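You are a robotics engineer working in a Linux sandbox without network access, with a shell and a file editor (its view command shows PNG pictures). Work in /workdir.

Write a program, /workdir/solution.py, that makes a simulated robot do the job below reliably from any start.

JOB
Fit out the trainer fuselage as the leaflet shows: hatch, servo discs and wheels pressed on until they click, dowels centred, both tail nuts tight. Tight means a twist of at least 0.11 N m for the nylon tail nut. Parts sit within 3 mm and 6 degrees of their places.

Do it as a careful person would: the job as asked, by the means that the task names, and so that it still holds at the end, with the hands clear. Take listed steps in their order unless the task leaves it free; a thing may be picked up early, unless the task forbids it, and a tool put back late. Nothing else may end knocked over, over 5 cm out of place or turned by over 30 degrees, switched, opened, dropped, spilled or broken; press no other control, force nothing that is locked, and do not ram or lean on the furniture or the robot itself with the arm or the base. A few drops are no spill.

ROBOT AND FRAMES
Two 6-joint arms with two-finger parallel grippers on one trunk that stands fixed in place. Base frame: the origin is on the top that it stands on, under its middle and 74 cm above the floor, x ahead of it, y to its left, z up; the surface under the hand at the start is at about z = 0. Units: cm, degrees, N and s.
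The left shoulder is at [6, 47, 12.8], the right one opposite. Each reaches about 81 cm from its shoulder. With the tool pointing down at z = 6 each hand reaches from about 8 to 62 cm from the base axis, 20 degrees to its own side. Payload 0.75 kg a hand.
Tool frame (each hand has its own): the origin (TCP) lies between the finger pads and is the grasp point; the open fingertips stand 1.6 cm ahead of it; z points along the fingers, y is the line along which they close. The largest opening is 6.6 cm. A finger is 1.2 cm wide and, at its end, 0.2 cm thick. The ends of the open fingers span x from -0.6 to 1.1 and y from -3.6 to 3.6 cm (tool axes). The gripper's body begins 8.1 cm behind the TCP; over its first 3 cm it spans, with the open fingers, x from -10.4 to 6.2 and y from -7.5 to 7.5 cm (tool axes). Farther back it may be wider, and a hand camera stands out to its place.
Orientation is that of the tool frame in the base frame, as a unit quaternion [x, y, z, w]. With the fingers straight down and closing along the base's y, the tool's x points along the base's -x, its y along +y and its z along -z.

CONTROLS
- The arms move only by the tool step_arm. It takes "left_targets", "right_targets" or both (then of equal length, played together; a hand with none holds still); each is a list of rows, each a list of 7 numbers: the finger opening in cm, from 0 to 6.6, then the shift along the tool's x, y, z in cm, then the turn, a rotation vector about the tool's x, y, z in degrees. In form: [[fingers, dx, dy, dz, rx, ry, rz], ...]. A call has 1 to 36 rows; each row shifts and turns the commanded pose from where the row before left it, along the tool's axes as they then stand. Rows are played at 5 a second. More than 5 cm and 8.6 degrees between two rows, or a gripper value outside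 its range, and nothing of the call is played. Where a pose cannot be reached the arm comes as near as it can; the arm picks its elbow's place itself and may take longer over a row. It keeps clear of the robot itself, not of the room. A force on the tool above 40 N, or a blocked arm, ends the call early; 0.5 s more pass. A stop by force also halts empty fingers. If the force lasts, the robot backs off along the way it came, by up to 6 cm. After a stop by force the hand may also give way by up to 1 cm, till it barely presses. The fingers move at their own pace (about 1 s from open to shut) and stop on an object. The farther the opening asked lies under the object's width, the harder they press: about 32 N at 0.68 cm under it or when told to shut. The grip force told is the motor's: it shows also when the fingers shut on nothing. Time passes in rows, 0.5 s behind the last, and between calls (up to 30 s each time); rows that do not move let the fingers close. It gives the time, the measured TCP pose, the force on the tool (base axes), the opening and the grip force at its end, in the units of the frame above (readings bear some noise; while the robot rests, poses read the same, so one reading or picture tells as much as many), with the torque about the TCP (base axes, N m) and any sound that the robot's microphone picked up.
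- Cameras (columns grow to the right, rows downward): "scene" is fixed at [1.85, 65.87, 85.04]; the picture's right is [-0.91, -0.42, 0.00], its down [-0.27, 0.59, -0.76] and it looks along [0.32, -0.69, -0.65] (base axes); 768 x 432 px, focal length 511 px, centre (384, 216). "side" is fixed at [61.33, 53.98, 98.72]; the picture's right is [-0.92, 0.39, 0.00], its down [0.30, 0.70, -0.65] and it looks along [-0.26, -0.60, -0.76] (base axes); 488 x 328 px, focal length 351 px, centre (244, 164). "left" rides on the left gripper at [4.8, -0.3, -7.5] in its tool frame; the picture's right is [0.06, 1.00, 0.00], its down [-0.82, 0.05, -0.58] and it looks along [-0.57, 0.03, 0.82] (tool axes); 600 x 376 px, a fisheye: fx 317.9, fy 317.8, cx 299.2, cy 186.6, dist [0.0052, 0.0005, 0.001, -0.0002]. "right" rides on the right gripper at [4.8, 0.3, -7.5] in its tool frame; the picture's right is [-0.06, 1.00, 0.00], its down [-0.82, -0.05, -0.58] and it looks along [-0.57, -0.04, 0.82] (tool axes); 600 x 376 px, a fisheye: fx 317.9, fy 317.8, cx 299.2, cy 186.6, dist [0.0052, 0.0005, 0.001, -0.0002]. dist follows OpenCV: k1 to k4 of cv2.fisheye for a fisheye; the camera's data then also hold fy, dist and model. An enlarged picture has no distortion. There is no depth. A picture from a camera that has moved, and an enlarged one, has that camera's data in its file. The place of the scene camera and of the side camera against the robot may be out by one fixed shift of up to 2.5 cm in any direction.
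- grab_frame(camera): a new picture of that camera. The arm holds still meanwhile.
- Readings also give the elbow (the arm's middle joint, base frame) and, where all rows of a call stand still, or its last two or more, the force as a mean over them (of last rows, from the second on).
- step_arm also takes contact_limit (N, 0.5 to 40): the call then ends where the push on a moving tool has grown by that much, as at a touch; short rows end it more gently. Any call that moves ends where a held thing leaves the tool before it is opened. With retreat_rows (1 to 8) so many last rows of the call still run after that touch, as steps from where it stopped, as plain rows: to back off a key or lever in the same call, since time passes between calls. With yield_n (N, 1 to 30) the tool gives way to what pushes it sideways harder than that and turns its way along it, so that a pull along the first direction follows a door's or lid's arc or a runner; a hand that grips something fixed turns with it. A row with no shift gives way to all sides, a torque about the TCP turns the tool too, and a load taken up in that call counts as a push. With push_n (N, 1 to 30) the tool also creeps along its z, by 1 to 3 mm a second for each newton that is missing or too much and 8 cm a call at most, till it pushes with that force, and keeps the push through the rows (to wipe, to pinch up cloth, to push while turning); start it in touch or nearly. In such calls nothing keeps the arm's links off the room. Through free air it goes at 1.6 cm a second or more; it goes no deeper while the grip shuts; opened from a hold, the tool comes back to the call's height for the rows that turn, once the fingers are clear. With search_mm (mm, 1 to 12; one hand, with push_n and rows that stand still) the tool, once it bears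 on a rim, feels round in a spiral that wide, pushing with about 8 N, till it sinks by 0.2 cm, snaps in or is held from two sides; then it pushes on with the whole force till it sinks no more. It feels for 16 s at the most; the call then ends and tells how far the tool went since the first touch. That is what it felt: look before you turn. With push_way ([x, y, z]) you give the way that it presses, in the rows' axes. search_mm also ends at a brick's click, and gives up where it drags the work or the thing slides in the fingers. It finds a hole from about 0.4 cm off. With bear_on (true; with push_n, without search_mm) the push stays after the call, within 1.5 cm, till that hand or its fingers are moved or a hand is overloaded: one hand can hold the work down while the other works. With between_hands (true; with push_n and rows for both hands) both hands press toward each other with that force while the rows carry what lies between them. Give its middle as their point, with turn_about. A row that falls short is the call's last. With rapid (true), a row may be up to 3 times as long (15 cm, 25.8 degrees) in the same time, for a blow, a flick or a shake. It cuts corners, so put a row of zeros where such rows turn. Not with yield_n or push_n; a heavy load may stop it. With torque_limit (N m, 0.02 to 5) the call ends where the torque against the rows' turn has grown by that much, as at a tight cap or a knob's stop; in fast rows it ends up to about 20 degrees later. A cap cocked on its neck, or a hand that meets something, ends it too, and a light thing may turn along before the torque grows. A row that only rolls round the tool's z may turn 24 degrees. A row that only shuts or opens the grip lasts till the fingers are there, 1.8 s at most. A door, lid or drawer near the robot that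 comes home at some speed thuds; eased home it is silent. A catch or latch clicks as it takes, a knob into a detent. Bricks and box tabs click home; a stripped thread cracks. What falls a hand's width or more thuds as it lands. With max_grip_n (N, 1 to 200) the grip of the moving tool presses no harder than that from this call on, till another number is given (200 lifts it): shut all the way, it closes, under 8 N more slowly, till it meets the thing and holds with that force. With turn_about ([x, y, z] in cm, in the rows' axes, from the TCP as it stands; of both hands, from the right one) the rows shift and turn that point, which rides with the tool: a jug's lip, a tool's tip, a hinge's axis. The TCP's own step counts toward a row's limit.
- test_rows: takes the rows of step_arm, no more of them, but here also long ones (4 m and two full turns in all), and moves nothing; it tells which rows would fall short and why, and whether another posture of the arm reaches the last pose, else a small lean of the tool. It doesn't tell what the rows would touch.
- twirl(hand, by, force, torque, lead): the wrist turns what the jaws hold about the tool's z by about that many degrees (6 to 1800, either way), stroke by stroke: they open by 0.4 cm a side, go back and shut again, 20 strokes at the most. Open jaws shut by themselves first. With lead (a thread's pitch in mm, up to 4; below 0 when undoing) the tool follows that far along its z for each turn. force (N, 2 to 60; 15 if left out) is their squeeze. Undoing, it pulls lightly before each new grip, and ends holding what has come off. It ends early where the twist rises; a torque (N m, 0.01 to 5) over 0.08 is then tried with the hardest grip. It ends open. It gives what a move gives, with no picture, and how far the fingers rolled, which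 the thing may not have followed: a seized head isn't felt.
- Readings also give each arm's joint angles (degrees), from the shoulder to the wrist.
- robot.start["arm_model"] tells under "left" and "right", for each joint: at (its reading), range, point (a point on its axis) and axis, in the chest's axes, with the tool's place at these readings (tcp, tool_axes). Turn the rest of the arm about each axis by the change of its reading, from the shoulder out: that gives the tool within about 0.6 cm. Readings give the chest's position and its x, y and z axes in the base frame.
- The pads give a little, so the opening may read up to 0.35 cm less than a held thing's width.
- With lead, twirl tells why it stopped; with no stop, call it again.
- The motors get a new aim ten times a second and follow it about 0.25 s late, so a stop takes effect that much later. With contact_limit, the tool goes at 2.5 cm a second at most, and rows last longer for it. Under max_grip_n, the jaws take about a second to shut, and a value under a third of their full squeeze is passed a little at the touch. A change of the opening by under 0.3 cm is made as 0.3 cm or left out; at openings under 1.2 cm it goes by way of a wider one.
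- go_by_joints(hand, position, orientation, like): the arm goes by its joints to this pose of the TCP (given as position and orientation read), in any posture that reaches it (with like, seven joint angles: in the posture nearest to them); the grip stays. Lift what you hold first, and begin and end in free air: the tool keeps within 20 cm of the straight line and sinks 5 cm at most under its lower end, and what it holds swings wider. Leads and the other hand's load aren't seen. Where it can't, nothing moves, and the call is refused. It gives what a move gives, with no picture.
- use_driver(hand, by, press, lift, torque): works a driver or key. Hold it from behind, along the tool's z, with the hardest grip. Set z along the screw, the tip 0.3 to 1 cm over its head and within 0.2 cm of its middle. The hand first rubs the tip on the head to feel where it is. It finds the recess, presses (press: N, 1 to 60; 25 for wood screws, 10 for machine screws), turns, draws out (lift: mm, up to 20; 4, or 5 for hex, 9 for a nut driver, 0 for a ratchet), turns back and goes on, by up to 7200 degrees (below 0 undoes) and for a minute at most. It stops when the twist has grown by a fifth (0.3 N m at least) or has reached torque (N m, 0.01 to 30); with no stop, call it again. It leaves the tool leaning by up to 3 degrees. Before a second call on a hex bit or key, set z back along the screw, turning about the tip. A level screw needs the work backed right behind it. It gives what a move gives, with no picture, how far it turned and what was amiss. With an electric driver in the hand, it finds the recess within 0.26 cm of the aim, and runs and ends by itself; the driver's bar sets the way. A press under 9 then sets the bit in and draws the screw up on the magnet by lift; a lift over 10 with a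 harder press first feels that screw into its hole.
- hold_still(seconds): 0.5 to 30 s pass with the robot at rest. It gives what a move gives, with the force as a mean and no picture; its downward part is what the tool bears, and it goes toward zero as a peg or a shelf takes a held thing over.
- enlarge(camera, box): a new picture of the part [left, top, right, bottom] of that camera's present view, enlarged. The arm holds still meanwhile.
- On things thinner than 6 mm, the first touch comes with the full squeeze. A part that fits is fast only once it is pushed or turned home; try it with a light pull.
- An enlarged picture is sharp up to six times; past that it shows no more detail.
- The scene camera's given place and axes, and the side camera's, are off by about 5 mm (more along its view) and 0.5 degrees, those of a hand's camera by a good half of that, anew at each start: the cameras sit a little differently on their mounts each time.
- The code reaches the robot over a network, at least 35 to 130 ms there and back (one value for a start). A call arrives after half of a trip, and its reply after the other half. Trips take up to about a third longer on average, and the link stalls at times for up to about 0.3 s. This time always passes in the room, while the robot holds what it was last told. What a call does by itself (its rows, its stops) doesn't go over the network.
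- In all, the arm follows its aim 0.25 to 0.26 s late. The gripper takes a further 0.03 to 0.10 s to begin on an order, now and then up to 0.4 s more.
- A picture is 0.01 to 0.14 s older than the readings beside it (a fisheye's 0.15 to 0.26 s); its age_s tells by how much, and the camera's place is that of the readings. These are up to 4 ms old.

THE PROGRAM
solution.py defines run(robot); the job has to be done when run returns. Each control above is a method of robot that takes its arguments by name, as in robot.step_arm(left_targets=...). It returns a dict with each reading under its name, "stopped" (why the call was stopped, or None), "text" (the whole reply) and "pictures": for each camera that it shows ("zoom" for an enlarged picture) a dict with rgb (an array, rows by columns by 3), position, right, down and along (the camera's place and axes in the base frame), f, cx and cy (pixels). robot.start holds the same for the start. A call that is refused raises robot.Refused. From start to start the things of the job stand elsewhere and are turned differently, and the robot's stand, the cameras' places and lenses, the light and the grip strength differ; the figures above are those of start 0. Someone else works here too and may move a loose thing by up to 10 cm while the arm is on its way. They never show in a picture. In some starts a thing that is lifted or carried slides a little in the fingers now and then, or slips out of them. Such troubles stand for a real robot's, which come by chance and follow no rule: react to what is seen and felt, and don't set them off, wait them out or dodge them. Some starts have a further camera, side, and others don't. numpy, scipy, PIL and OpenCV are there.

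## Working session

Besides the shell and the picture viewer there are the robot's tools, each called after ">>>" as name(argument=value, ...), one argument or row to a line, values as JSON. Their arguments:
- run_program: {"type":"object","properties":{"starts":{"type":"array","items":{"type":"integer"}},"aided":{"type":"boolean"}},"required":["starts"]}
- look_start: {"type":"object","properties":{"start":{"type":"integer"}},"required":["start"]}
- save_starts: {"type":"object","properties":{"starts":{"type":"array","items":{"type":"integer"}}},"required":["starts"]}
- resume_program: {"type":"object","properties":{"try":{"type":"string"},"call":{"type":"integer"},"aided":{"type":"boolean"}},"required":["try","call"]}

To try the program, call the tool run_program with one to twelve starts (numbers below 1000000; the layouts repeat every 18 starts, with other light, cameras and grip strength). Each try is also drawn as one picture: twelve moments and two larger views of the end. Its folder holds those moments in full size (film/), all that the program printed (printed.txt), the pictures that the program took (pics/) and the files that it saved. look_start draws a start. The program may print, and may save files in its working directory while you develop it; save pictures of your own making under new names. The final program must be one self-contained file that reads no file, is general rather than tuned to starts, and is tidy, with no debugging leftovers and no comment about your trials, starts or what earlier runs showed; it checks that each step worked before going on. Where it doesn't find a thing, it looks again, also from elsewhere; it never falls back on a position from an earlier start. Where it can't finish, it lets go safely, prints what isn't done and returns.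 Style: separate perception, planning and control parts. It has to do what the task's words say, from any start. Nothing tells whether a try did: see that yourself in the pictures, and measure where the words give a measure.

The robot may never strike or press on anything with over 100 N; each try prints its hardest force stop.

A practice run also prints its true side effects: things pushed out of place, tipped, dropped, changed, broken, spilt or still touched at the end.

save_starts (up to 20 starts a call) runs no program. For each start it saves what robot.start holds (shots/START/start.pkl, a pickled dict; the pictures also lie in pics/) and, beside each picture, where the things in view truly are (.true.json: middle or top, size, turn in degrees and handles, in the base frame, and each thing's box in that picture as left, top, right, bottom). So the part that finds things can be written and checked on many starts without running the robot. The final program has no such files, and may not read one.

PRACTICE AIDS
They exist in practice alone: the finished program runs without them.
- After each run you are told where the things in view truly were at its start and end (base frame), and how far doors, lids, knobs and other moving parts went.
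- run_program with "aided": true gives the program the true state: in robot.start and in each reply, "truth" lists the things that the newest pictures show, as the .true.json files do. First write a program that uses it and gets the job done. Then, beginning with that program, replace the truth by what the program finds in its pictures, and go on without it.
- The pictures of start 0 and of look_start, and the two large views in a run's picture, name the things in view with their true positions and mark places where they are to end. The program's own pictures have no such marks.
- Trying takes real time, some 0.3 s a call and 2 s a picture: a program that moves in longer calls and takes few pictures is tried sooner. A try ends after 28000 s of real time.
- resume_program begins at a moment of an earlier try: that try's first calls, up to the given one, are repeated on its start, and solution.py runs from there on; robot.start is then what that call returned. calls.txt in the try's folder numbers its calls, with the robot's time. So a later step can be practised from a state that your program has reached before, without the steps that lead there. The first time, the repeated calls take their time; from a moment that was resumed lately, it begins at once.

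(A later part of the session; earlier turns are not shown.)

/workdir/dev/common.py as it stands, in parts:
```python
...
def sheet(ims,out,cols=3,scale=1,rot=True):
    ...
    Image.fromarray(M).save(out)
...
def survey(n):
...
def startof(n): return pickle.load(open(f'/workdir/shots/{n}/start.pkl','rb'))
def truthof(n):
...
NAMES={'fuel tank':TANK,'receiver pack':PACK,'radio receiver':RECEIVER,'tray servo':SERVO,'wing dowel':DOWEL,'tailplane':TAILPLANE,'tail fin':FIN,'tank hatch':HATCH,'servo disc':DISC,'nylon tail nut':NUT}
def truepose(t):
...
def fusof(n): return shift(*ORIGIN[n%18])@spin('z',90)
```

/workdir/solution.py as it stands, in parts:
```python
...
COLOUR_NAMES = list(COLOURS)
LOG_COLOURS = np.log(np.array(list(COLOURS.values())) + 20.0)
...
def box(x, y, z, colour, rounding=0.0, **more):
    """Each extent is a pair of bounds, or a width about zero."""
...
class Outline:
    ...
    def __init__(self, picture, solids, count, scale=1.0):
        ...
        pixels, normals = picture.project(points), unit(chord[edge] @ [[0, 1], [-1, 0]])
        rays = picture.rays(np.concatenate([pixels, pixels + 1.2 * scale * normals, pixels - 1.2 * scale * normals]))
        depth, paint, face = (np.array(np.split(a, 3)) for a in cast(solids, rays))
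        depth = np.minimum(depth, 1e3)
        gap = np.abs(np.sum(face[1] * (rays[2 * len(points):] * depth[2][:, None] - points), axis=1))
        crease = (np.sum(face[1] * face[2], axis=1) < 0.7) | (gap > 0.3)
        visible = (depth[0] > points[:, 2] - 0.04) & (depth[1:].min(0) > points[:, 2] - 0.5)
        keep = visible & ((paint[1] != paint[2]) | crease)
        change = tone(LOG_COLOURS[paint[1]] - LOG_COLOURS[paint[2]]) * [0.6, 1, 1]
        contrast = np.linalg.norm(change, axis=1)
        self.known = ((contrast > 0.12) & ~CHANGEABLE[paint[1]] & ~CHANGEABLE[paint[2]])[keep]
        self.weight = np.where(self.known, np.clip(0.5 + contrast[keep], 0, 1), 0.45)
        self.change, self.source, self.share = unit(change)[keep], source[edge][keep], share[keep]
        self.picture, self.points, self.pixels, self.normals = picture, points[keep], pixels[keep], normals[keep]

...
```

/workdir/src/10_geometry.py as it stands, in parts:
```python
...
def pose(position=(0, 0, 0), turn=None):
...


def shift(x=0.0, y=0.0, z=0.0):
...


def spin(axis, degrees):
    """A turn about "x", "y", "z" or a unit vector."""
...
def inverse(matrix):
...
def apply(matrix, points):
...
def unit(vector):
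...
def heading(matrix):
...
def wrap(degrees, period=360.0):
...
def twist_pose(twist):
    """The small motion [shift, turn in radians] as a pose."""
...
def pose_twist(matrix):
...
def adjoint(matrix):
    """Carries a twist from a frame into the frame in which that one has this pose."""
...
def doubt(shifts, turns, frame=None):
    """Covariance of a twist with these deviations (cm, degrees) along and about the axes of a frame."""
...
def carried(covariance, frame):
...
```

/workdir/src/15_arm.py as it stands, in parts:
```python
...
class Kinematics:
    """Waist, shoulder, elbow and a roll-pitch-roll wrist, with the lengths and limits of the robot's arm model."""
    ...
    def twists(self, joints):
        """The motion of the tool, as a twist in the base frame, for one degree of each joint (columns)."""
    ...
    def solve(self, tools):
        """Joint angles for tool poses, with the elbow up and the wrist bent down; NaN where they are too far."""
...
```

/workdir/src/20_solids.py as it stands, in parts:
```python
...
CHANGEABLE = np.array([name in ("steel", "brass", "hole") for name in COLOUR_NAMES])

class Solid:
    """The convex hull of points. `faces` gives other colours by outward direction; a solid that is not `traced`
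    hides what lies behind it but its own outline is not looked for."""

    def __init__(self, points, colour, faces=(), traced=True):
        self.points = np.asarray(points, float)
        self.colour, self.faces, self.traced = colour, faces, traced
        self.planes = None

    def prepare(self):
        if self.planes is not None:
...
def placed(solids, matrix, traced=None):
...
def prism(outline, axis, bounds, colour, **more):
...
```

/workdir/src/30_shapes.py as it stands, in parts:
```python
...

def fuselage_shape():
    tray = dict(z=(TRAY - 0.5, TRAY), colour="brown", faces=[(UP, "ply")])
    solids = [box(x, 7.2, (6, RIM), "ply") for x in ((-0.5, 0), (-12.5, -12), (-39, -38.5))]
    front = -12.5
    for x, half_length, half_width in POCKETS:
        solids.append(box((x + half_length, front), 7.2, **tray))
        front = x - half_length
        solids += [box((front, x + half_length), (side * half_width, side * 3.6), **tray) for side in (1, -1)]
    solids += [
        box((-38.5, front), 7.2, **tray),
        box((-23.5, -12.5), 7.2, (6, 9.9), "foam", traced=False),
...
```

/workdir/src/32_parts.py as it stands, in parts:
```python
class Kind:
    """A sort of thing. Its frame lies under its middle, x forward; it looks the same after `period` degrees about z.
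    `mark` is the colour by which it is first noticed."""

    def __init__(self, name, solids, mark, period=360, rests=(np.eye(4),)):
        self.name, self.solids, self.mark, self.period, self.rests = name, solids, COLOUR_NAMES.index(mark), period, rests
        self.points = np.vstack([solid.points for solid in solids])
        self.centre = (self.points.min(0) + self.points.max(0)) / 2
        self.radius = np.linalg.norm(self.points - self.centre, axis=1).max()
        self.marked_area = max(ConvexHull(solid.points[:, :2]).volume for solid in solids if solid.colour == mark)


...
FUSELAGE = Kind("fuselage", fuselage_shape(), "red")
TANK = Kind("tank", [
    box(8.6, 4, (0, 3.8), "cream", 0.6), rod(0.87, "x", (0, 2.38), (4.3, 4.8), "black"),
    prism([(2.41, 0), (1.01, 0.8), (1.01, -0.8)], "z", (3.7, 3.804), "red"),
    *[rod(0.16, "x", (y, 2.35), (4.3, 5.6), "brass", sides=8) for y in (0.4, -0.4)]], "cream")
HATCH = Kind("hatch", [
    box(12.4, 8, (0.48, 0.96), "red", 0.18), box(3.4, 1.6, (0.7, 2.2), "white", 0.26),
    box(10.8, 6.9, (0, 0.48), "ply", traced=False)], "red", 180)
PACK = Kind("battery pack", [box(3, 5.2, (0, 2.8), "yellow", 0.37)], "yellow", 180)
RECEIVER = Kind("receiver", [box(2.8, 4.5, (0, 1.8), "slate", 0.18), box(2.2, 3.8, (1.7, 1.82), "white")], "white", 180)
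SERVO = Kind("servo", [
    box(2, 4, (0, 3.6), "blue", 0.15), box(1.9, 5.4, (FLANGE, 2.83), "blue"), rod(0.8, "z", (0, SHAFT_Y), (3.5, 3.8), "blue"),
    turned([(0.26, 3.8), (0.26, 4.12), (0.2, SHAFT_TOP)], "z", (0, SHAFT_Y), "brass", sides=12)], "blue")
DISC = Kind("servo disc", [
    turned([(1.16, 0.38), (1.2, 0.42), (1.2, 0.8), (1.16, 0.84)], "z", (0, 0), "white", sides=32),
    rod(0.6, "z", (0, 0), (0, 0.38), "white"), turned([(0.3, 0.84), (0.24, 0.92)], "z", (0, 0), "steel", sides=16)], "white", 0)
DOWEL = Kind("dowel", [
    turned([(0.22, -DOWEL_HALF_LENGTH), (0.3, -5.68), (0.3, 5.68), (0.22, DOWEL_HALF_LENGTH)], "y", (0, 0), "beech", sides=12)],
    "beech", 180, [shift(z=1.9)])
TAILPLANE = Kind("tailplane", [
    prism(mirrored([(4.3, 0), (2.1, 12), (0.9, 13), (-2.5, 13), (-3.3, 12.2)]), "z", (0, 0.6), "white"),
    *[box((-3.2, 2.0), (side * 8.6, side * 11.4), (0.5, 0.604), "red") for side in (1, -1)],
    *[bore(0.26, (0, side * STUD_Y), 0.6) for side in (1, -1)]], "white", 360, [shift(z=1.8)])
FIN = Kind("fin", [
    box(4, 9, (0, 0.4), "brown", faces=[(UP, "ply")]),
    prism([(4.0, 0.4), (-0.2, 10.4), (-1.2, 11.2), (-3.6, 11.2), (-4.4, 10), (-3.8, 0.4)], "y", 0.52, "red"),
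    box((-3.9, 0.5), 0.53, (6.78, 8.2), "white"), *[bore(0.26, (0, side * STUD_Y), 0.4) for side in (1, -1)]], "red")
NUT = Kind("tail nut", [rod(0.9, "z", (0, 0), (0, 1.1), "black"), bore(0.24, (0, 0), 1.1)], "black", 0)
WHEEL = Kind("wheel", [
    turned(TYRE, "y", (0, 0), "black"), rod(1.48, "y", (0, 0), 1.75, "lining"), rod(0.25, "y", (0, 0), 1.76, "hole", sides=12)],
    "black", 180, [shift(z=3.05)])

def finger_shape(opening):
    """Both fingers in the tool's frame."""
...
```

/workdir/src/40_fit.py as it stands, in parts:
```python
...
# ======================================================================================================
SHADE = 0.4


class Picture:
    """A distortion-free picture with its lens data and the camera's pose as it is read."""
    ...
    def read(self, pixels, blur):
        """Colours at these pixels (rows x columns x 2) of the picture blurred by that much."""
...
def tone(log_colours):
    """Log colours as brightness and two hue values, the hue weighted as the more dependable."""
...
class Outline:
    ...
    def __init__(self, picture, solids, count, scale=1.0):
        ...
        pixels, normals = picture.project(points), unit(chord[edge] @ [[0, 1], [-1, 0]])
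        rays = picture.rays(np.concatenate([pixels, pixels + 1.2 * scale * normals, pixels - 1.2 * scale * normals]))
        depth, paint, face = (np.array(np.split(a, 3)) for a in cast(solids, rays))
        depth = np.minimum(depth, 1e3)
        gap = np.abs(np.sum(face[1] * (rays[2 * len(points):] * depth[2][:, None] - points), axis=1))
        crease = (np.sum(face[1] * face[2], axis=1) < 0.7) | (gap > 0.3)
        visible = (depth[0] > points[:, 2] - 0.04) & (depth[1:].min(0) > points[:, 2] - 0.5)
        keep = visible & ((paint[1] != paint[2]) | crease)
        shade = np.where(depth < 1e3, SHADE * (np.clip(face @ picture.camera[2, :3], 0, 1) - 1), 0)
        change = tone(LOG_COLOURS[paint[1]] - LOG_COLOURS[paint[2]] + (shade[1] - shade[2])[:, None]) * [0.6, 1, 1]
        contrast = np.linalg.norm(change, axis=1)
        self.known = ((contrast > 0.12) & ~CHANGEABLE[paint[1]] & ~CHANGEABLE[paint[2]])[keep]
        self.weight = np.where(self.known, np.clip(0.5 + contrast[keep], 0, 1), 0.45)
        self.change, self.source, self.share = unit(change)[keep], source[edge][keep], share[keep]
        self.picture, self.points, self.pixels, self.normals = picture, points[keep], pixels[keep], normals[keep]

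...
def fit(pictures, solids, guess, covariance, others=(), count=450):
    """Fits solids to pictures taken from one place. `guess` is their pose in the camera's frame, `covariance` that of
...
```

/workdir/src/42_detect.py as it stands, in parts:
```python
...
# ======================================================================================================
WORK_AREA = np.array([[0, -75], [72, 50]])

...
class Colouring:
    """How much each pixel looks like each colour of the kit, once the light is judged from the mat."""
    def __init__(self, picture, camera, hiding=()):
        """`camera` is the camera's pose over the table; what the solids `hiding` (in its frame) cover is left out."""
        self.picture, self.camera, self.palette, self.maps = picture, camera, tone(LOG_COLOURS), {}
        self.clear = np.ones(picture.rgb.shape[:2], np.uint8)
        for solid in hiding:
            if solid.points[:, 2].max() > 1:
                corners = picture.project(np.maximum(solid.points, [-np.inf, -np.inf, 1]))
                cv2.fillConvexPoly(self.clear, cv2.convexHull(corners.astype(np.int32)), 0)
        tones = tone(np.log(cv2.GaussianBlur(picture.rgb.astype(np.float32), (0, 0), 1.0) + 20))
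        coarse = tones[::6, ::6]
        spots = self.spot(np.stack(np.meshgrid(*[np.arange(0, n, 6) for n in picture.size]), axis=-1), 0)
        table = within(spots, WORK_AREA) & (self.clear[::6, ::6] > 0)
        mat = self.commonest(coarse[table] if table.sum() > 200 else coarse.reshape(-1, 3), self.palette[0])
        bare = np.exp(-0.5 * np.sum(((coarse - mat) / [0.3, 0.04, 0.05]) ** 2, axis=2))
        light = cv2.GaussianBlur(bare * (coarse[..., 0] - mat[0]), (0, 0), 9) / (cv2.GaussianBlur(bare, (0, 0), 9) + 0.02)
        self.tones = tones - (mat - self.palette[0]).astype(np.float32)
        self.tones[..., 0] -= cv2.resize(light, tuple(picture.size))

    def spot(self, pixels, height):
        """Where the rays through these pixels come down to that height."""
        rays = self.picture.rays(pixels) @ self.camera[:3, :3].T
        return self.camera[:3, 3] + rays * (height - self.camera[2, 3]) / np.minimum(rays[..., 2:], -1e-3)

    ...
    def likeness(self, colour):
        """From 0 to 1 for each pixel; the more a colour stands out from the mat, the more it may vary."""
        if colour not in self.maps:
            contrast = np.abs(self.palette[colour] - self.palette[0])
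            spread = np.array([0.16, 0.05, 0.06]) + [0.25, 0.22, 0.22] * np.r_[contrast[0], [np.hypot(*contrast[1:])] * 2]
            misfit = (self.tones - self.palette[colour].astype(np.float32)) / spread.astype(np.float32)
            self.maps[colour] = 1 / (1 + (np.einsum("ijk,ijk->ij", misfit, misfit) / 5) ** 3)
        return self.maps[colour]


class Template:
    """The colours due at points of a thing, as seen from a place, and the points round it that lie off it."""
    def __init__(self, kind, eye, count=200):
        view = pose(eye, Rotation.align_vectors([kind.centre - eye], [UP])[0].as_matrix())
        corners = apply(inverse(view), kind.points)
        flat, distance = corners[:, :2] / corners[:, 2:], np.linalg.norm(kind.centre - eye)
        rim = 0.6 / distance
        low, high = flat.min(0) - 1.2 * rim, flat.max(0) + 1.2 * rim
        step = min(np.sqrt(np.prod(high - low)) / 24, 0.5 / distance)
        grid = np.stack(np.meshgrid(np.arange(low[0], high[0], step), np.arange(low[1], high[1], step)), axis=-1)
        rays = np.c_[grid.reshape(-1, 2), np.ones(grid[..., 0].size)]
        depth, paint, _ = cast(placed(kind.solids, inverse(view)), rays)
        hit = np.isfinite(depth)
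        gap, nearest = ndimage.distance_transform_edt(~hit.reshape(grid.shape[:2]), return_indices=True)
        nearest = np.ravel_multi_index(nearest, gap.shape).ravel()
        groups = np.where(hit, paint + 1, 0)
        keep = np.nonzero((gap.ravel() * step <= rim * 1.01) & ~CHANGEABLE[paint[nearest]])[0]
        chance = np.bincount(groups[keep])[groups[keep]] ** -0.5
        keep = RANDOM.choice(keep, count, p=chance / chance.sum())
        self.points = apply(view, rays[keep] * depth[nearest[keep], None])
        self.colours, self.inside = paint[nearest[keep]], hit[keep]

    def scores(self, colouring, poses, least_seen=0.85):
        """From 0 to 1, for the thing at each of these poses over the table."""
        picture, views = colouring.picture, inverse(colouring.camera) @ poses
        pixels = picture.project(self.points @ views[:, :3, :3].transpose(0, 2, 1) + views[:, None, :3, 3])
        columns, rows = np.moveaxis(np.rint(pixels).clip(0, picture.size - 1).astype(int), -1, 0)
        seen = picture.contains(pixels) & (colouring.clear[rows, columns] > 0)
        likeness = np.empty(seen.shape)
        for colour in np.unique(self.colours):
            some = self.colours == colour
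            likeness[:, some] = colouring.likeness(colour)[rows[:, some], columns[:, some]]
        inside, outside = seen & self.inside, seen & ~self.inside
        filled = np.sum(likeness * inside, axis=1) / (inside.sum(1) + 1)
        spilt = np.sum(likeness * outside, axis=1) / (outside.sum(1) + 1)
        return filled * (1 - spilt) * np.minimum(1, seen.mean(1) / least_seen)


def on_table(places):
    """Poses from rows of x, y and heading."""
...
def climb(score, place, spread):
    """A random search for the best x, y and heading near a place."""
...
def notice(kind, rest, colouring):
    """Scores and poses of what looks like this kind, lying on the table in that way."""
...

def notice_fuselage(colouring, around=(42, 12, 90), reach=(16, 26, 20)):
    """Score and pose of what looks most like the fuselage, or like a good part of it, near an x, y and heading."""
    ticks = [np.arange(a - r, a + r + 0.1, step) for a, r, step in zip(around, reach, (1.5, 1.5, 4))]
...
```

```bash
cd /workdir && python3 - <<'EOF'
s=open('src/40_fit.py').read()
s=s.replace('''        shade = np.where(depth < 1e3, SHADE * (np.clip(face @ picture.camera[2, :3], 0, 1) - 1), 0)
        change = tone(LOG_COLOURS[paint[1]] - LOG_COLOURS[paint[2]] + (shade[1] - shade[2])[:, None]) * [0.6, 1, 1]
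''','''        change = tone(LOG_COLOURS[paint[1]] - LOG_COLOURS[paint[2]]) * [0.6, 1, 1]
''').replace("SHADE = 0.4\n\n\n","")
open('src/40_fit.py','w').write(s)
s=open('src/42_detect.py').read()
s=s.replace("WORK_AREA = np.array([[0, -75], [72, 50]])","WORK_AREA = np.array([[END_WALL, BACK_WALL], [TAPE_LINE + 2, 46]])")
a=s.index('def notice_fuselage')
s=s[:a]+'''def notice_fuselage(colouring, reach):
    """Score and pose of what looks most like the fuselage, or like a good part of it, within an x, y and heading."""
    ticks = [np.arange(-size, size + 0.1, step) for size, step in zip(reach, (1.5, 1.5, 4))]
    places = np.array(list(itertools.product(*ticks)))
    template = Template(FUSELAGE, FUSELAGE.centre + 100 * unit(colouring.camera[:3, 3] - FUSELAGE.centre), 600)
    score = lambda some: template.scores(colouring, on_table(some), 0.35)
    values = np.concatenate([score(some) for some in np.array_split(places, 1 + len(places) // 300)])
    best = [climb(score, places[index], np.array([0.8, 0.8, 1.5])) for index in np.argsort(-values)[:4]]
    value, place = max(best, key=lambda b: b[0])
    return value, on_table(place[None])[0]
'''
open('src/42_detect.py','w').write(s)
s=open('src/30_shapes.py').read()
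s=s.replace('''

def fuselage_shape''','''END_WALL, BACK_WALL, TAPE_LINE = -76.5, -30.5, 26.0


def fuselage_shape''')
s=s.rstrip('\n')+'''


def bench_shape():
    """The table, the walls, the leaflets' stands and the other kit beyond the tape."""
    easel = [(-14.5, 0), (-14.5, 9), (-27, 41), (BACK_WALL, 41), (BACK_WALL, 0)]
    return [
        box((-90, 90), (-50, 70), (-9, 0), "mat"), box((-99, END_WALL), (-50, 90), (0, 120), "lining"),
        box((-90, 90), (-50, BACK_WALL), (0, 120), "lining"), prism(easel, "x", (-59.5, -16), "white"),
        prism(easel, "x", (35, 80), "white"), box((TAPE_LINE + 2.5, 80), (-14, 22), (0, 4), "beech"),
        box((34, 80), (-14, 22), (0, 9), "black")]
'''
open('src/30_shapes.py','w').write(s)
s=open('src/32_parts.py').read()
s=s.replace('''    `mark` is the colour by which it is first noticed."""

    def __init__(self, name, solids, mark, period=360, rests=(np.eye(4),)):
        self.name, self.solids, self.mark, self.period, self.rests = name, solids, COLOUR_NAMES.index(mark), period, rests
''','''    `mark` is the colour by which it is first noticed; `stand` is what it is laid out on, at the height `raised`."""

    def __init__(self, name, solids, mark, period=360, stand=(), raised=0.0):
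        self.name, self.solids, self.mark, self.period = name, solids, COLOUR_NAMES.index(mark), period
        self.stand, self.rests = stand, [shift(z=raised)]
''')
s=s.replace('"beech", 180, [shift(z=1.9)])','''"beech", 180, [box(2, (side * 3, side * 4.1), (-1.9, -0.1), "rack") for side in (1, -1)] + [box(3.3, 8.2, (-1.9, -1.6), "rack")], 1.9)''')
s=s.replace('"white", 360, [shift(z=1.8)])','"white", 360, [box(4, 16, (-1.8, 0), "rack")], 1.8)')
s=s.replace('"black", 180, [shift(z=3.05)])','"black", 180, [box(4.2, 2.9, (-3.05, -2.15), "rack"), box(8.6, 3.7, (-3.05, -2.75), "rack")], 3.05)')
s+='''

def gripper_shape():
    """The gripper behind the fingers: rail, camera and its stalk, motor, the block on its back, and the wrist."""
    extents = [((-3, 2.8), 15, (-10.4, -8)), ((2.8, 6.2), 2.8, (-9.7, -7.2)), ((-4, 1.5), 3.6, (-17, -10)),
               ((-11, -4), 5, (-14, -9.7)), (8, 8, (-24, -14))]
    return [box(*extent, "black") for extent in extents]
'''
open('src/32_parts.py','w').write(s)
EOF
cat > src/44_calibration.py <<'EOF'


# ======================================================================================================
# PERCEPTION: where the hands truly are. From here on, poses are in the fuselage's frame.
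# ======================================================================================================
SIDES = ("left", "right")


def read_pose(readings, side):
    return pose(readings[side + "_position"], Rotation.from_quat(readings[side + "_orientation"]).as_matrix())


def twist_spread(centimetres, degrees):
    return np.r_[[centimetres] * 3, [np.radians(degrees)] * 3]


class Calibration:
    """A Kalman filter over the fuselage's x, y and heading and, for each arm, its joint offsets, its camera's mount,
    its footing, and a remainder that holds only near the posture in which it was seen."""
    OFFSETS, MOUNT, FOOTING, REMAINDER = np.arange(24).reshape(4, 6)
    ARM_SPREAD = np.r_[0.8, 0.4, 0.4, 2.5, 2.5, 2.5, twist_spread(0.3, 0.3), twist_spread(0.1, 0.12), twist_spread(0.06, 0.13)]

    def __init__(self, start):
        self.arms = {side: Kinematics(start, side) for side in SIDES}
        self.drawn_mounts = {side: inverse(read_pose(start, side)) @ Picture(start["pictures"][side]).camera for side in SIDES}
        self.first = {"left": 3, "right": 27}
        self.postures = {side: np.zeros(6) for side in SIDES}
        self.state = np.r_[42.0, 12.0, 90.0, np.zeros(48)]
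        self.covariance = np.diag(np.r_[1.5, 1.5, 2, self.ARM_SPREAD, self.ARM_SPREAD] ** 2)

    @property
    def fuselage(self):
        """Its pose in the robot's base frame."""
        return shift(*self.state[:2]) @ spin("z", self.state[2])

    def move_fuselage(self, change):
        found = self.fuselage @ change
        self.state[:3] = *found[:2, 3], heading(found)

    def value(self, side, part):
        return self.state[self.first[side] + part]

    def mount(self, side):
        return twist_pose(self.value(side, self.MOUNT)) @ self.drawn_mounts[side]

    def base(self, side):
        shoulder = pose(self.arms[side].shoulder)
        return inverse(self.fuselage) @ shoulder @ twist_pose(self.value(side, self.FOOTING)) @ inverse(shoulder)

    def links(self, side, joints):
        """The true frames of the joints and, last, of the tool, at these joint readings."""
        frames = self.base(side) @ np.array(self.arms[side].frames(joints + self.value(side, self.OFFSETS)))
        frames[-1] = frames[-1] @ twist_pose(self.value(side, self.REMAINDER))
        return frames

    def tool(self, side, joints):
        return self.links(side, joints)[-1]

    def joints(self, side, tools):
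        """The joint readings at which the tool truly has these poses."""
        bare = inverse(self.base(side)) @ tools @ inverse(twist_pose(self.value(side, self.REMAINDER)))
        return self.arms[side].solve(bare) - self.value(side, self.OFFSETS)

    def arrive(self, side, joints):
        """Lets the remainder fade with the way that the arm has gone."""
        kept = np.exp(-np.linalg.norm(joints - self.postures[side]) / 60)
        slots, self.postures[side] = self.first[side] + self.REMAINDER, joints
        self.state[slots] *= kept
        self.covariance[slots] *= kept
        self.covariance[:, slots] *= kept
        self.covariance[slots, slots] += (1 - kept ** 2) * self.ARM_SPREAD[self.REMAINDER] ** 2

    def scene_effect(self, side, joints):
        """How a change of the state moves the fuselage and the table in the camera's frame."""
        arm, tool = self.arms[side], self.fuselage @ self.tool(side, joints)
        effect = np.zeros((6, len(self.state)))
        effect[:, :3] = adjoint(pose(self.fuselage[:3, 3]))[:, [0, 1, 5]] * [1, 1, np.radians(1)]
        effect[:, self.first[side]:][:, :24] = -np.c_[
            arm.twists(joints + self.value(side, self.OFFSETS)), adjoint(tool), adjoint(pose(arm.shoulder)), adjoint(tool)]
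        return adjoint(inverse(tool @ self.mount(side))) @ effect

    def finger_effect(self, side):
        effect = np.zeros((6, len(self.state)))
        effect[:, self.first[side] + self.MOUNT] = -adjoint(inverse(self.mount(side)))
        return effect

    def spread(self, effect):
        return effect @ self.covariance @ effect.T

    def learn(self, effect, guess, prior, found):
        """Takes in a fit that began from this guess and covariance."""
        gain = self.covariance @ effect.T @ np.linalg.inv(prior)
        self.state = self.state + gain @ pose_twist(found.pose @ inverse(guess))
        self.covariance = self.covariance + gain @ (found.covariance - prior) @ gain.T
        self.covariance += np.diag(np.r_[0, 0, 0, 0.01 * self.ARM_SPREAD, 0.01 * self.ARM_SPREAD] ** 2)
EOF
cat > src/46_scene.py <<'EOF'


# ======================================================================================================
# PERCEPTION: the things on the bench, and what one picture tells about them
# ======================================================================================================
KIT = {TANK: 1, HATCH: 1, PACK: 1, RECEIVER: 1, SERVO: 3, DISC: 3, DOWEL: 2, TAILPLANE: 1, FIN: 1, NUT: 2, WHEEL: 2}
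BENCH = [solid.prepare() for solid in bench_shape()]
OVERHEAD = [solid for solid in FUSELAGE.solids if solid.points[:, 2].min() > 2.5]


class Thing:
    def __init__(self, kind, where, merit=1.0):
        self.kind, self.pose, self.merit = kind, where, merit

    @property
    def centre(self):
        return apply(self.pose, self.kind.centre)

    def solids(self):
        return placed(self.kind.solids, self.pose)

    def footprint(self):
        return cv2.convexHull(apply(self.pose, self.kind.points)[:, :2].astype(np.float32))

    def overlaps(self, other):
        if np.linalg.norm(self.centre - other.centre) > self.kind.radius + other.kind.radius:
            return False
        first, second = self.footprint(), other.footprint()
        return cv2.intersectConvexConvex(first, second)[0] > 0.15 * min(cv2.contourArea(first), cv2.contourArea(second))


class Scene:
    def __init__(self):
        self.loose, self.fitted, self.stands = [], [], []

    def solids(self, without=None):
        return self.stands + [solid for thing in self.loose + self.fitted if thing is not without for solid in thing.solids()]

    def missing(self, kind):
        return KIT[kind] - sum(thing.kind is kind for thing in self.loose + self.fitted)

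    def adopt(self, candidates):
        """Takes the likeliest of these for the things that are missing; each place is explained only once."""
        adopted = []
        for thing in sorted(candidates, key=lambda c: -c.merit * c.kind.radius ** 0.15):
            if self.missing(thing.kind) and not any(thing.overlaps(other) for other in self.loose):
                self.loose.append(thing)
                adopted.append(thing)
        return adopted


class Sight:
    """A picture from a hand's camera."""

    def __init__(self, calibration, side, data, opening):
        self.calibration, self.side, self.picture, self.opening = calibration, side, Picture(data), opening
        self.joints = calibration.arms[side].solve(self.picture.camera @ inverse(calibration.drawn_mounts[side]))
        calibration.arrive(side, self.joints)
        self.carried = []

    @property
    def camera(self):
        return self.calibration.tool(self.side, self.joints) @ self.calibration.mount(self.side)

    def hand(self):
        """The fingers and their load, in the camera's frame."""
        return placed(finger_shape(self.opening) + self.carried, inverse(self.calibration.mount(self.side)))

    def colouring(self, hiding=()):
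        return Colouring(self.picture, self.camera, self.hand() + placed(hiding, inverse(self.camera)))

    def teach(self, effect, solids, guess, noise, others, least):
        prior = self.calibration.spread(effect) + noise
        found = fit([self.picture], solids, guess, prior, others)
        good = found.quality > least and found.count > 60 and found.surprise < 6.5
        if good:
            self.calibration.learn(effect, guess, prior, found)
        return good

    def fix_on_fingers(self):
        guess = inverse(self.calibration.mount(self.side))
        return self.teach(self.calibration.finger_effect(self.side), finger_shape(self.opening), guess, doubt(0.03, 0.1), [], 0.5)

    def fix_on_fuselage(self, others=(), least=0.55):
        effect, guess = self.calibration.scene_effect(self.side, self.joints), inverse(self.camera)
        return self.teach(effect, FUSELAGE.solids, guess, doubt(0.02, 0.06), self.hand() + placed(others, guess), least)

    def measure(self, thing, covariance, others=()):
        """Fits a thing that is not held; `covariance` is that of its pose, in the fuselage's frame."""
        view = inverse(self.camera)
        prior = carried(covariance, view) + self.calibration.spread(self.calibration.scene_effect(self.side, self.joints))
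        found = fit([self.picture], thing.kind.solids, view @ thing.pose, prior,
                    self.hand() + placed(FUSELAGE.solids + list(others), view), 300)
        found.pose, found.covariance = self.camera @ found.pose, carried(found.covariance, self.camera)
        return found

    def measure_held(self, kind, hold, covariance, others=()):
        """Fits a held thing; its pose `hold` and the covariance are in the tool's frame."""
        mount, self.carried = self.calibration.mount(self.side), []
        found = fit([self.picture], kind.solids, inverse(mount) @ hold, carried(covariance, inverse(mount)),
                    self.hand() + placed(FUSELAGE.solids + list(others), inverse(self.camera)))
        found.pose, found.covariance = mount @ found.pose, carried(found.covariance, mount)
        self.carried = placed(kind.solids, found.pose if found.quality > 0.5 else hold)
        return found

    def candidates(self, kinds):
        """What may be things of these kinds on the table."""
        colouring, found = self.colouring(OVERHEAD), []
        for kind in kinds:
            for rest in kind.rests:
                tried = []
                for score, where in notice(kind, rest, colouring):
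                    thing, turn = Thing(kind, where), heading(where @ inverse(rest))
                    if any(np.linalg.norm(thing.centre - at) < 0.8 and abs(wrap(turn - way, kind.period or 1)) < 30 for at, way in tried):
                        continue
                    tried.append((thing.centre, turn))
                    seen = self.measure(thing, doubt([0.3, 0.3, 0.03], [0.3, 0.3, 6 if kind.period else 0.1], pose(thing.centre)))
                    if seen.quality > 0.5 and score * seen.quality > 0.3:
                        found.append(Thing(kind, seen.pose, score * seen.quality))
        return found
EOF
cat > dev/det.py <<'EOF'
exec(open('/workdir/dev/common.py').read())
def sights(n):
    L=survey(n); s=startof(n); cal=Calibration(s); p=Picture(s['pictures']['scene'])
    v,W=notice_fuselage(Colouring(p,inverse(cal.fuselage)@p.camera),(24,15,20)); cal.move_fuselage(W); S=[]
    for k in (5,6,4,7,3,2,1,0):
        l=L[k]; g=Sight(cal,l['hand'],l['pic'],l['r'][l['hand']+'_gripper_width']); S.append(g)
        if k in(5,3): g.fix_on_fingers()
        if k==5: cal.move_fuselage(notice_fuselage(g.colouring(),(9,6,4))[1])
        g.fix_on_fuselage()
    return cal,S
if __name__=='__main__':
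  for n in map(int,sys.argv[1:]):
    t0=time.time(); cal,S=sights(n); tr=[Thing(NAMES[t['name']],inverse(fusof(n))@truepose(t)) for t in truthof(n)]
    C=[c for g in S for c in g.candidates(KIT)]; sc=Scene(); sc.adopt(C); o=[]; E=[]
    for t in sc.loose:
        if t.kind is WHEEL: o.append(f'W({t.centre[0]:.0f},{t.centre[1]:.0f},{heading(t.pose):.0f}){t.merit:.2f}'); continue
        u=min([u for u in tr if u.kind is t.kind],key=lambda u:np.linalg.norm(u.centre-t.centre),default=None)
        if u is None: continue
        d=np.linalg.norm(u.centre-t.centre); a=abs(wrap(heading(u.pose)-heading(t.pose),t.kind.period or 1))
        if d>1 or a>8: o.append(f'BAD {t.kind.name}({t.centre[0]:.0f},{t.centre[1]:.0f}) {t.merit:.2f} d{d:.1f} a{a:.0f}')
        else:
            E.append(t.centre-u.centre)
            if t.merit<.5: o.append(f'weak {t.kind.name} {t.merit:.2f}')
    print(n,round(time.time()-t0),'s',np.mean(E,0),np.std(E,0),[k.name for k in KIT if sc.missing(k)],' '.join(o),flush=True)
EOF
export OMP_NUM_THREADS=1 OPENBLAS_NUM_THREADS=1; (python3 dev/det.py 0 1 2 3 4 5 6 7 & python3 dev/det.py 8 9 10 11 13 14 16 17; wait)
```

```text
0 25 s [-0.01 -0.   -0.07] [0.08 0.06 0.1 ] ['receiver', 'tail nut'] W(13,26,22)0.54 weak tail nut 0.49 W(16,2,5)0.30
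8 27 s [-0.03  0.05 -0.04] [0.06 0.04 0.08] ['tail nut', 'wheel'] W(23,16,-17)0.54 weak servo 0.39 weak receiver 0.32 weak tail nut 0.34
1 24 s [-0.02  0.04 -0.03] [0.08 0.05 0.08] ['tail nut'] weak servo 0.43 W(5,26,23)0.37 weak receiver 0.31 W(-24,12,117)0.30
9 22 s [-0.05  0.05 -0.07] [0.11 0.09 0.09] ['receiver', 'tail nut', 'wheel'] W(13,20,21)0.51 weak tail nut 0.43
2 26 s [-0.04  0.01 -0.05] [0.05 0.05 0.08] ['receiver', 'tail nut'] BAD dowel(-15,17) 0.43 d1.8 a0 W(12,19,37)0.39 W(-39,16,111)0.32
10 29 s [-0.01  0.14 -0.06] [0.08 0.15 0.07] ['receiver', 'tail nut'] BAD dowel(-13,17) 0.53 d1.8 a0 W(9,9,-6)0.41 W(-28,10,98)0.31
3 35 s [ 0.04  0.   -0.05] [0.12 0.06 0.1 ] ['tail nut', 'wheel'] W(18,15,7)0.49 weak servo 0.43 weak receiver 0.30
11 32 s [-0.02  0.04 -0.04] [0.08 0.04 0.06] ['receiver', 'tail nut'] W(21,16,6)0.54 W(12,15,5)0.51 weak tail nut 0.43
4 25 s [-0.07  0.05 -0.04] [0.08 0.07 0.06] ['receiver'] W(24,22,153)0.44 W(16,26,155)0.36 weak tail nut 0.38
13 24 s [-0.04  0.02 -0.06] [0.05 0.04 0.07] ['hatch', 'receiver', 'servo', 'tail nut', 'wheel'] BAD dowel(-13,11) 0.54 d1.6 a0 weak servo 0.48 W(-44,-26,82)0.39 weak tail nut 0.41
14 25 s [-0.03 -0.06 -0.06] [0.07 0.08 0.08] ['receiver', 'tail nut'] W(14,18,10)0.51 W(23,19,10)0.43 weak tail nut 0.39
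5 26 s [-0.05 -0.   -0.04] [0.08 0.06 0.08] ['tail nut', 'wheel'] W(7,28,29)0.41 weak receiver 0.33
16 24 s [-0.    0.07 -0.05] [0.08 0.07 0.07] ['receiver', 'servo', 'tail nut', 'wheel'] weak tail nut 0.45
6 26 s [-0.03  0.   -0.02] [0.07 0.08 0.07] ['tail nut', 'wheel'] weak receiver 0.32 weak tail nut 0.34
17 27 s [ 0.   -0.   -0.02] [0.11 0.08 0.09] ['receiver'] BAD dowel(-13,16) 0.61 d1.1 a0 W(21,19,143)0.41 weak tail nut 0.41 W(14,25,143)0.34 weak servo 0.31 weak tail nut 0.33
7 27 s [ 0.07  0.05 -0.05] [0.09 0.05 0.08] ['receiver', 'tail nut', 'wheel'] BAD dowel(-15,14) 0.67 d1.1 a0
```

```bash
cd /workdir && cat > /tmp/t.py <<'EOF'
exec(open('/workdir/dev/det.py').read().split("if __name__")[0])
ims=[]
for n,k in ((2,2),(9,2),(7,7),(13,7)):
    cal,S=sights(n); g=S[k]; c=g.colouring(OVERHEAD); G=lambda m:np.dstack([(255*np.clip(m,0,1)).astype(np.uint8)]*3)
    ims+=[g.picture.rgb,G((c.tones[...,0]-3.7)/1.5),G((c.tones[...,1]+.25)*3),G(c.likeness(COLOUR_NAMES.index('black'))*c.clear),G(c.likeness(0))]
sheet(ims,'v/a.png',5,.6)
EOF
python3 /tmp/t.py
```

```text
(no output)
```

View /workdir/v/a.png

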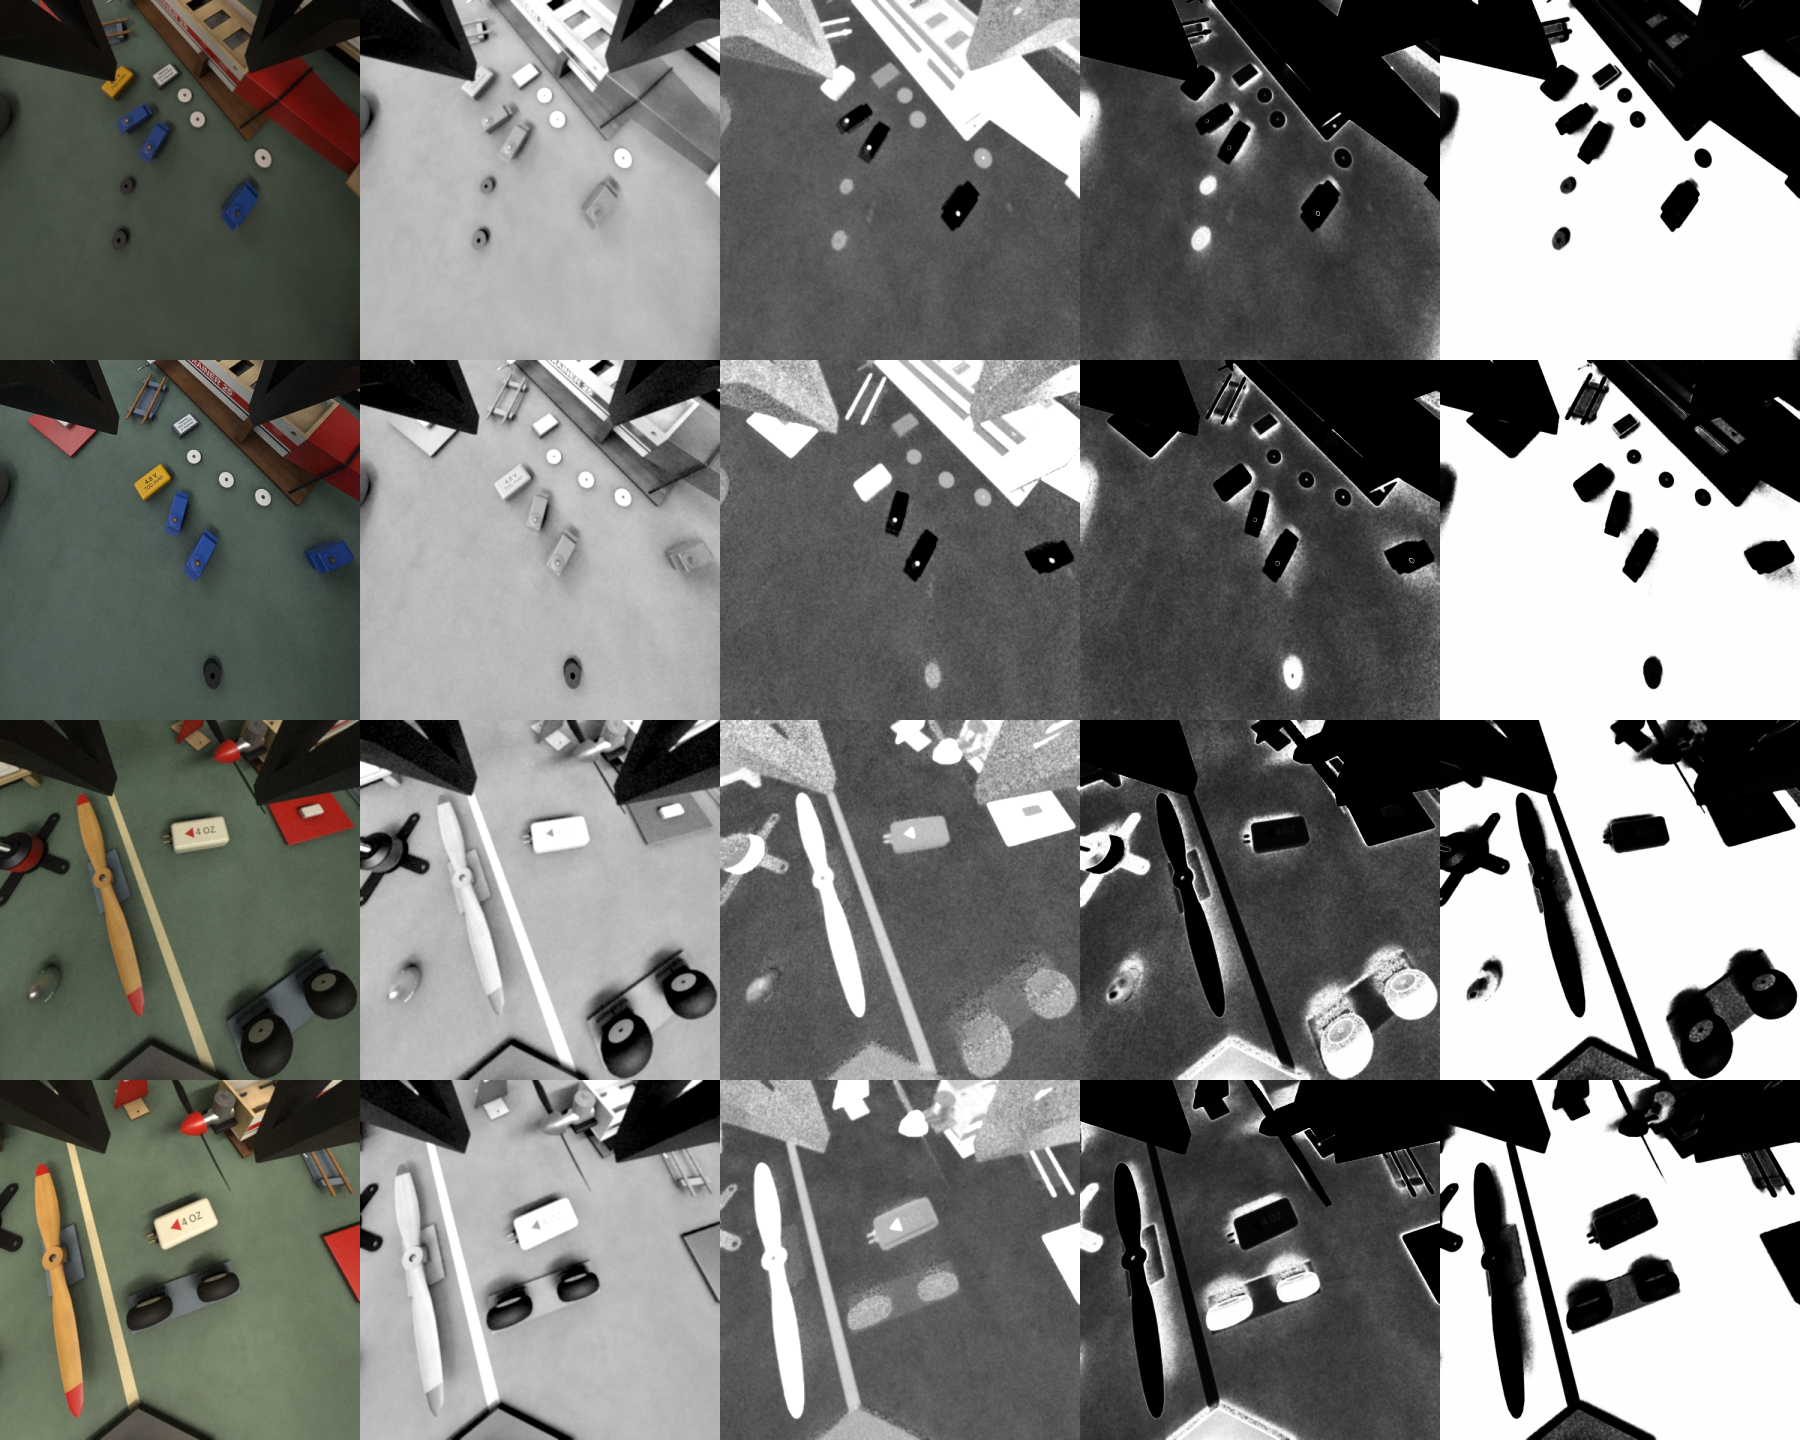

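```bash
cd /workdir && python3 - <<'EOF'
s=open('src/42_detect.py').read()
a=s.index("        bare = np.exp("); b=s.index("    def spot(self")
s=s[:a]+'''        bare = np.exp(-0.5 * np.sum(((coarse - mat) / [0.3, 0.03, 0.04]) ** 2, axis=2))
        light = cv2.GaussianBlur(bare[..., None] * (coarse - mat), (0, 0), 9) / (cv2.GaussianBlur(bare, (0, 0), 9)[..., None] + 0.02)
        change = tones - cv2.resize((mat + light).astype(np.float32), tuple(picture.size))
        self.tones = change + self.palette[0].astype(np.float32)
        bright, green, blue = np.moveaxis(cv2.GaussianBlur(change, (0, 0), 1.0), -1, 0)
        misfit = (bright / np.where(bright > 0, 0.3, 0.9)) ** 2 + (green / 0.05) ** 2 + (blue / np.where(blue > 0, 0.08, 0.25)) ** 2
        self.ground = 1 / (1 + misfit ** 3)

'''+s[b:]
s=s.replace('''            self.maps[colour] = 1 / (1 + (np.einsum("ijk,ijk->ij", misfit, misfit) / 5) ** 3)''','''            self.maps[colour] = (1 - self.ground) / (1 + (np.einsum("ijk,ijk->ij", misfit, misfit) / 5) ** 3)''')
s=s.replace("np.array([0.16, 0.05, 0.06])","np.array([0.2, 0.05, 0.06])")
s=s.replace('''        keep = np.nonzero((gap.ravel() * step <= rim * 1.01) & ~CHANGEABLE[paint[nearest]])[0]''','''        keep = np.nonzero((gap.ravel() * step <= rim * 1.01) & ~(hit & DULL[paint]))[0]''')
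s=s.replace('''        spilt = np.sum(likeness * outside, axis=1) / (outside.sum(1) + 1)
''','''        spilt = np.sum((0.6 * likeness + 0.4 - 0.4 * colouring.ground[rows, columns]) * outside, axis=1) / (outside.sum(1) + 1)
''')
open('src/42_detect.py','w').write(s)
s=open('src/20_solids.py').read()
s=s.replace('''

class Solid:''','''DULL = CHANGEABLE | [name in ("lining", "slate") for name in COLOUR_NAMES]


class Solid:''')
open('src/20_solids.py','w').write(s)
EOF
export OMP_NUM_THREADS=1 OPENBLAS_NUM_THREADS=1; (python3 dev/det.py 0 1 2 3 4 5 6 7 & python3 dev/det.py 8 9 10 11 13 14 16 17; wait)
```

```text
0 23 s [-0.01  0.01 -0.06] [0.08 0.06 0.08] ['wheel'] W(13,26,22)0.62 weak dowel 0.48
8 26 s [-0.03  0.07 -0.05] [0.06 0.04 0.07] [] W(14,19,163)0.61 BAD dowel(-15,18) 0.53 d3.0 a0 W(23,16,163)0.56
1 21 s [-0.03  0.05 -0.05] [0.05 0.06 0.1 ] ['wheel'] W(5,26,23)0.53
9 20 s [-0.02  0.05 -0.05] [0.07 0.07 0.09] [] W(13,20,21)0.61 W(21,24,22)0.55
2 24 s [-0.06 -0.02 -0.03] [0.07 0.06 0.08] [] W(12,18,37)0.54 BAD dowel(-12,15) 0.48 d1.4 a0 W(19,24,37)0.52 BAD dowel(-15,17) 0.41 d1.3 a0
10 24 s [-0.    0.03 -0.04] [0.09 0.1  0.06] [] weak dowel 0.47 W(7,30,-4)0.51 W(8,9,-5)0.30
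3 23 s [ 0.03  0.01 -0.05] [0.11 0.06 0.08] [] W(6,30,159)0.62 W(14,27,159)0.60 BAD servo(-28,24) 0.50 d0.2 a180
11 23 s [ 0.01  0.02 -0.02] [0.06 0.05 0.07] [] W(12,15,5)0.61 W(21,16,-174)0.61 BAD dowel(-15,18) 0.50 d1.5 a0
4 24 s nan nan ['wheel'] BAD tank(27,8) 0.78 d9.6 a1 BAD servo(-32,20) 0.85 d4.2 a10 BAD servo(-38,17) 0.82 d3.6 a5 BAD hatch(-1,24) 0.70 d8.5 a1 BAD servo(-25,24) 0.79 d8.4 a0 BAD tailplane(-56,16) 0.63 d9.0 a0 BAD battery pack(-20,18) 0.78 d8.5 a0 BAD servo disc(-35,8) 0.86 d1.3 a0 BAD servo disc(-25,16) 0.83 d8.4 a0 BAD servo disc(-24,9) 0.80 d10.2 a0 BAD fin(17,-16) 0.60 d10.8 a1 BAD receiver(-19,9) 0.67 d9.9 a0 W(25,26,154)0.62 BAD dowel(-7,11) 0.53 d6.2 a1 BAD tail nut(-45,9) 0.68 d9.0 a0 BAD dowel(-8,11) 0.50 d5.4 a0 BAD tail nut(-48,17) 0.63 d9.1 a0
13 22 s [-0.03  0.01 -0.05] [0.06 0.04 0.08] ['hatch'] W(13,18,-12)0.64 W(21,16,-12)0.63 weak fin 0.47 BAD dowel(-12,14) 0.45 d1.3 a0 weak servo 0.34
14 21 s [-0.03 -0.05 -0.06] [0.07 0.08 0.08] [] W(14,18,10)0.62 W(23,19,10)0.48
5 23 s [-0.06  0.01 -0.04] [0.1  0.07 0.07] ['dowel'] W(7,28,29)0.60 W(14,32,29)0.57
16 23 s [ 0.02  0.08 -0.04] [0.08 0.08 0.07] ['servo', 'wheel'] W(9,27,151)0.58 BAD dowel(-15,16) 0.47 d2.0 a0
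6 22 s [-0.02  0.01 -0.02] [0.07 0.07 0.07] [] W(15,18,-15)0.69 BAD servo(-32,21) 0.63 d0.0 a180 W(23,16,165)0.60 BAD dowel(-16,17) 0.46 d1.2 a0 BAD dowel(-13,16) 0.45 d1.4 a0
17 23 s [ 0.06 -0.02 -0.01] [0.06 0.07 0.11] ['wheel'] BAD dowel(-13,20) 0.47 d2.7 a0 BAD dowel(-16,19) 0.46 d1.4 a0 W(21,19,143)0.44 weak servo 0.37
7 24 s [ 0.05  0.13 -0.04] [0.09 0.2  0.07] ['wheel'] BAD servo(-35,20) 0.67 d0.1 a180
numpy/_core/fromnumeric.py:3860: RuntimeWarning: Mean of empty slice.
  return _methods._mean(a, axis=axis, dtype=dtype,
numpy/_core/_methods.py:144: RuntimeWarning: invalid value encountered in scalar divide
  ret = ret.dtype.type(ret / rcount)
numpy/_core/_methods.py:222: RuntimeWarning: Degrees of freedom <= 0 for slice
  ret = _var(a, axis=axis, dtype=dtype, out=out, ddof=ddof,
numpy/_core/_methods.py:180: RuntimeWarning: invalid value encountered in divide
  arrmean = um.true_divide(arrmean, div, out=arrmean,
numpy/_core/_methods.py:214: RuntimeWarning: invalid value encountered in scalar divide
  ret = ret.dtype.type(ret / rcount)
```

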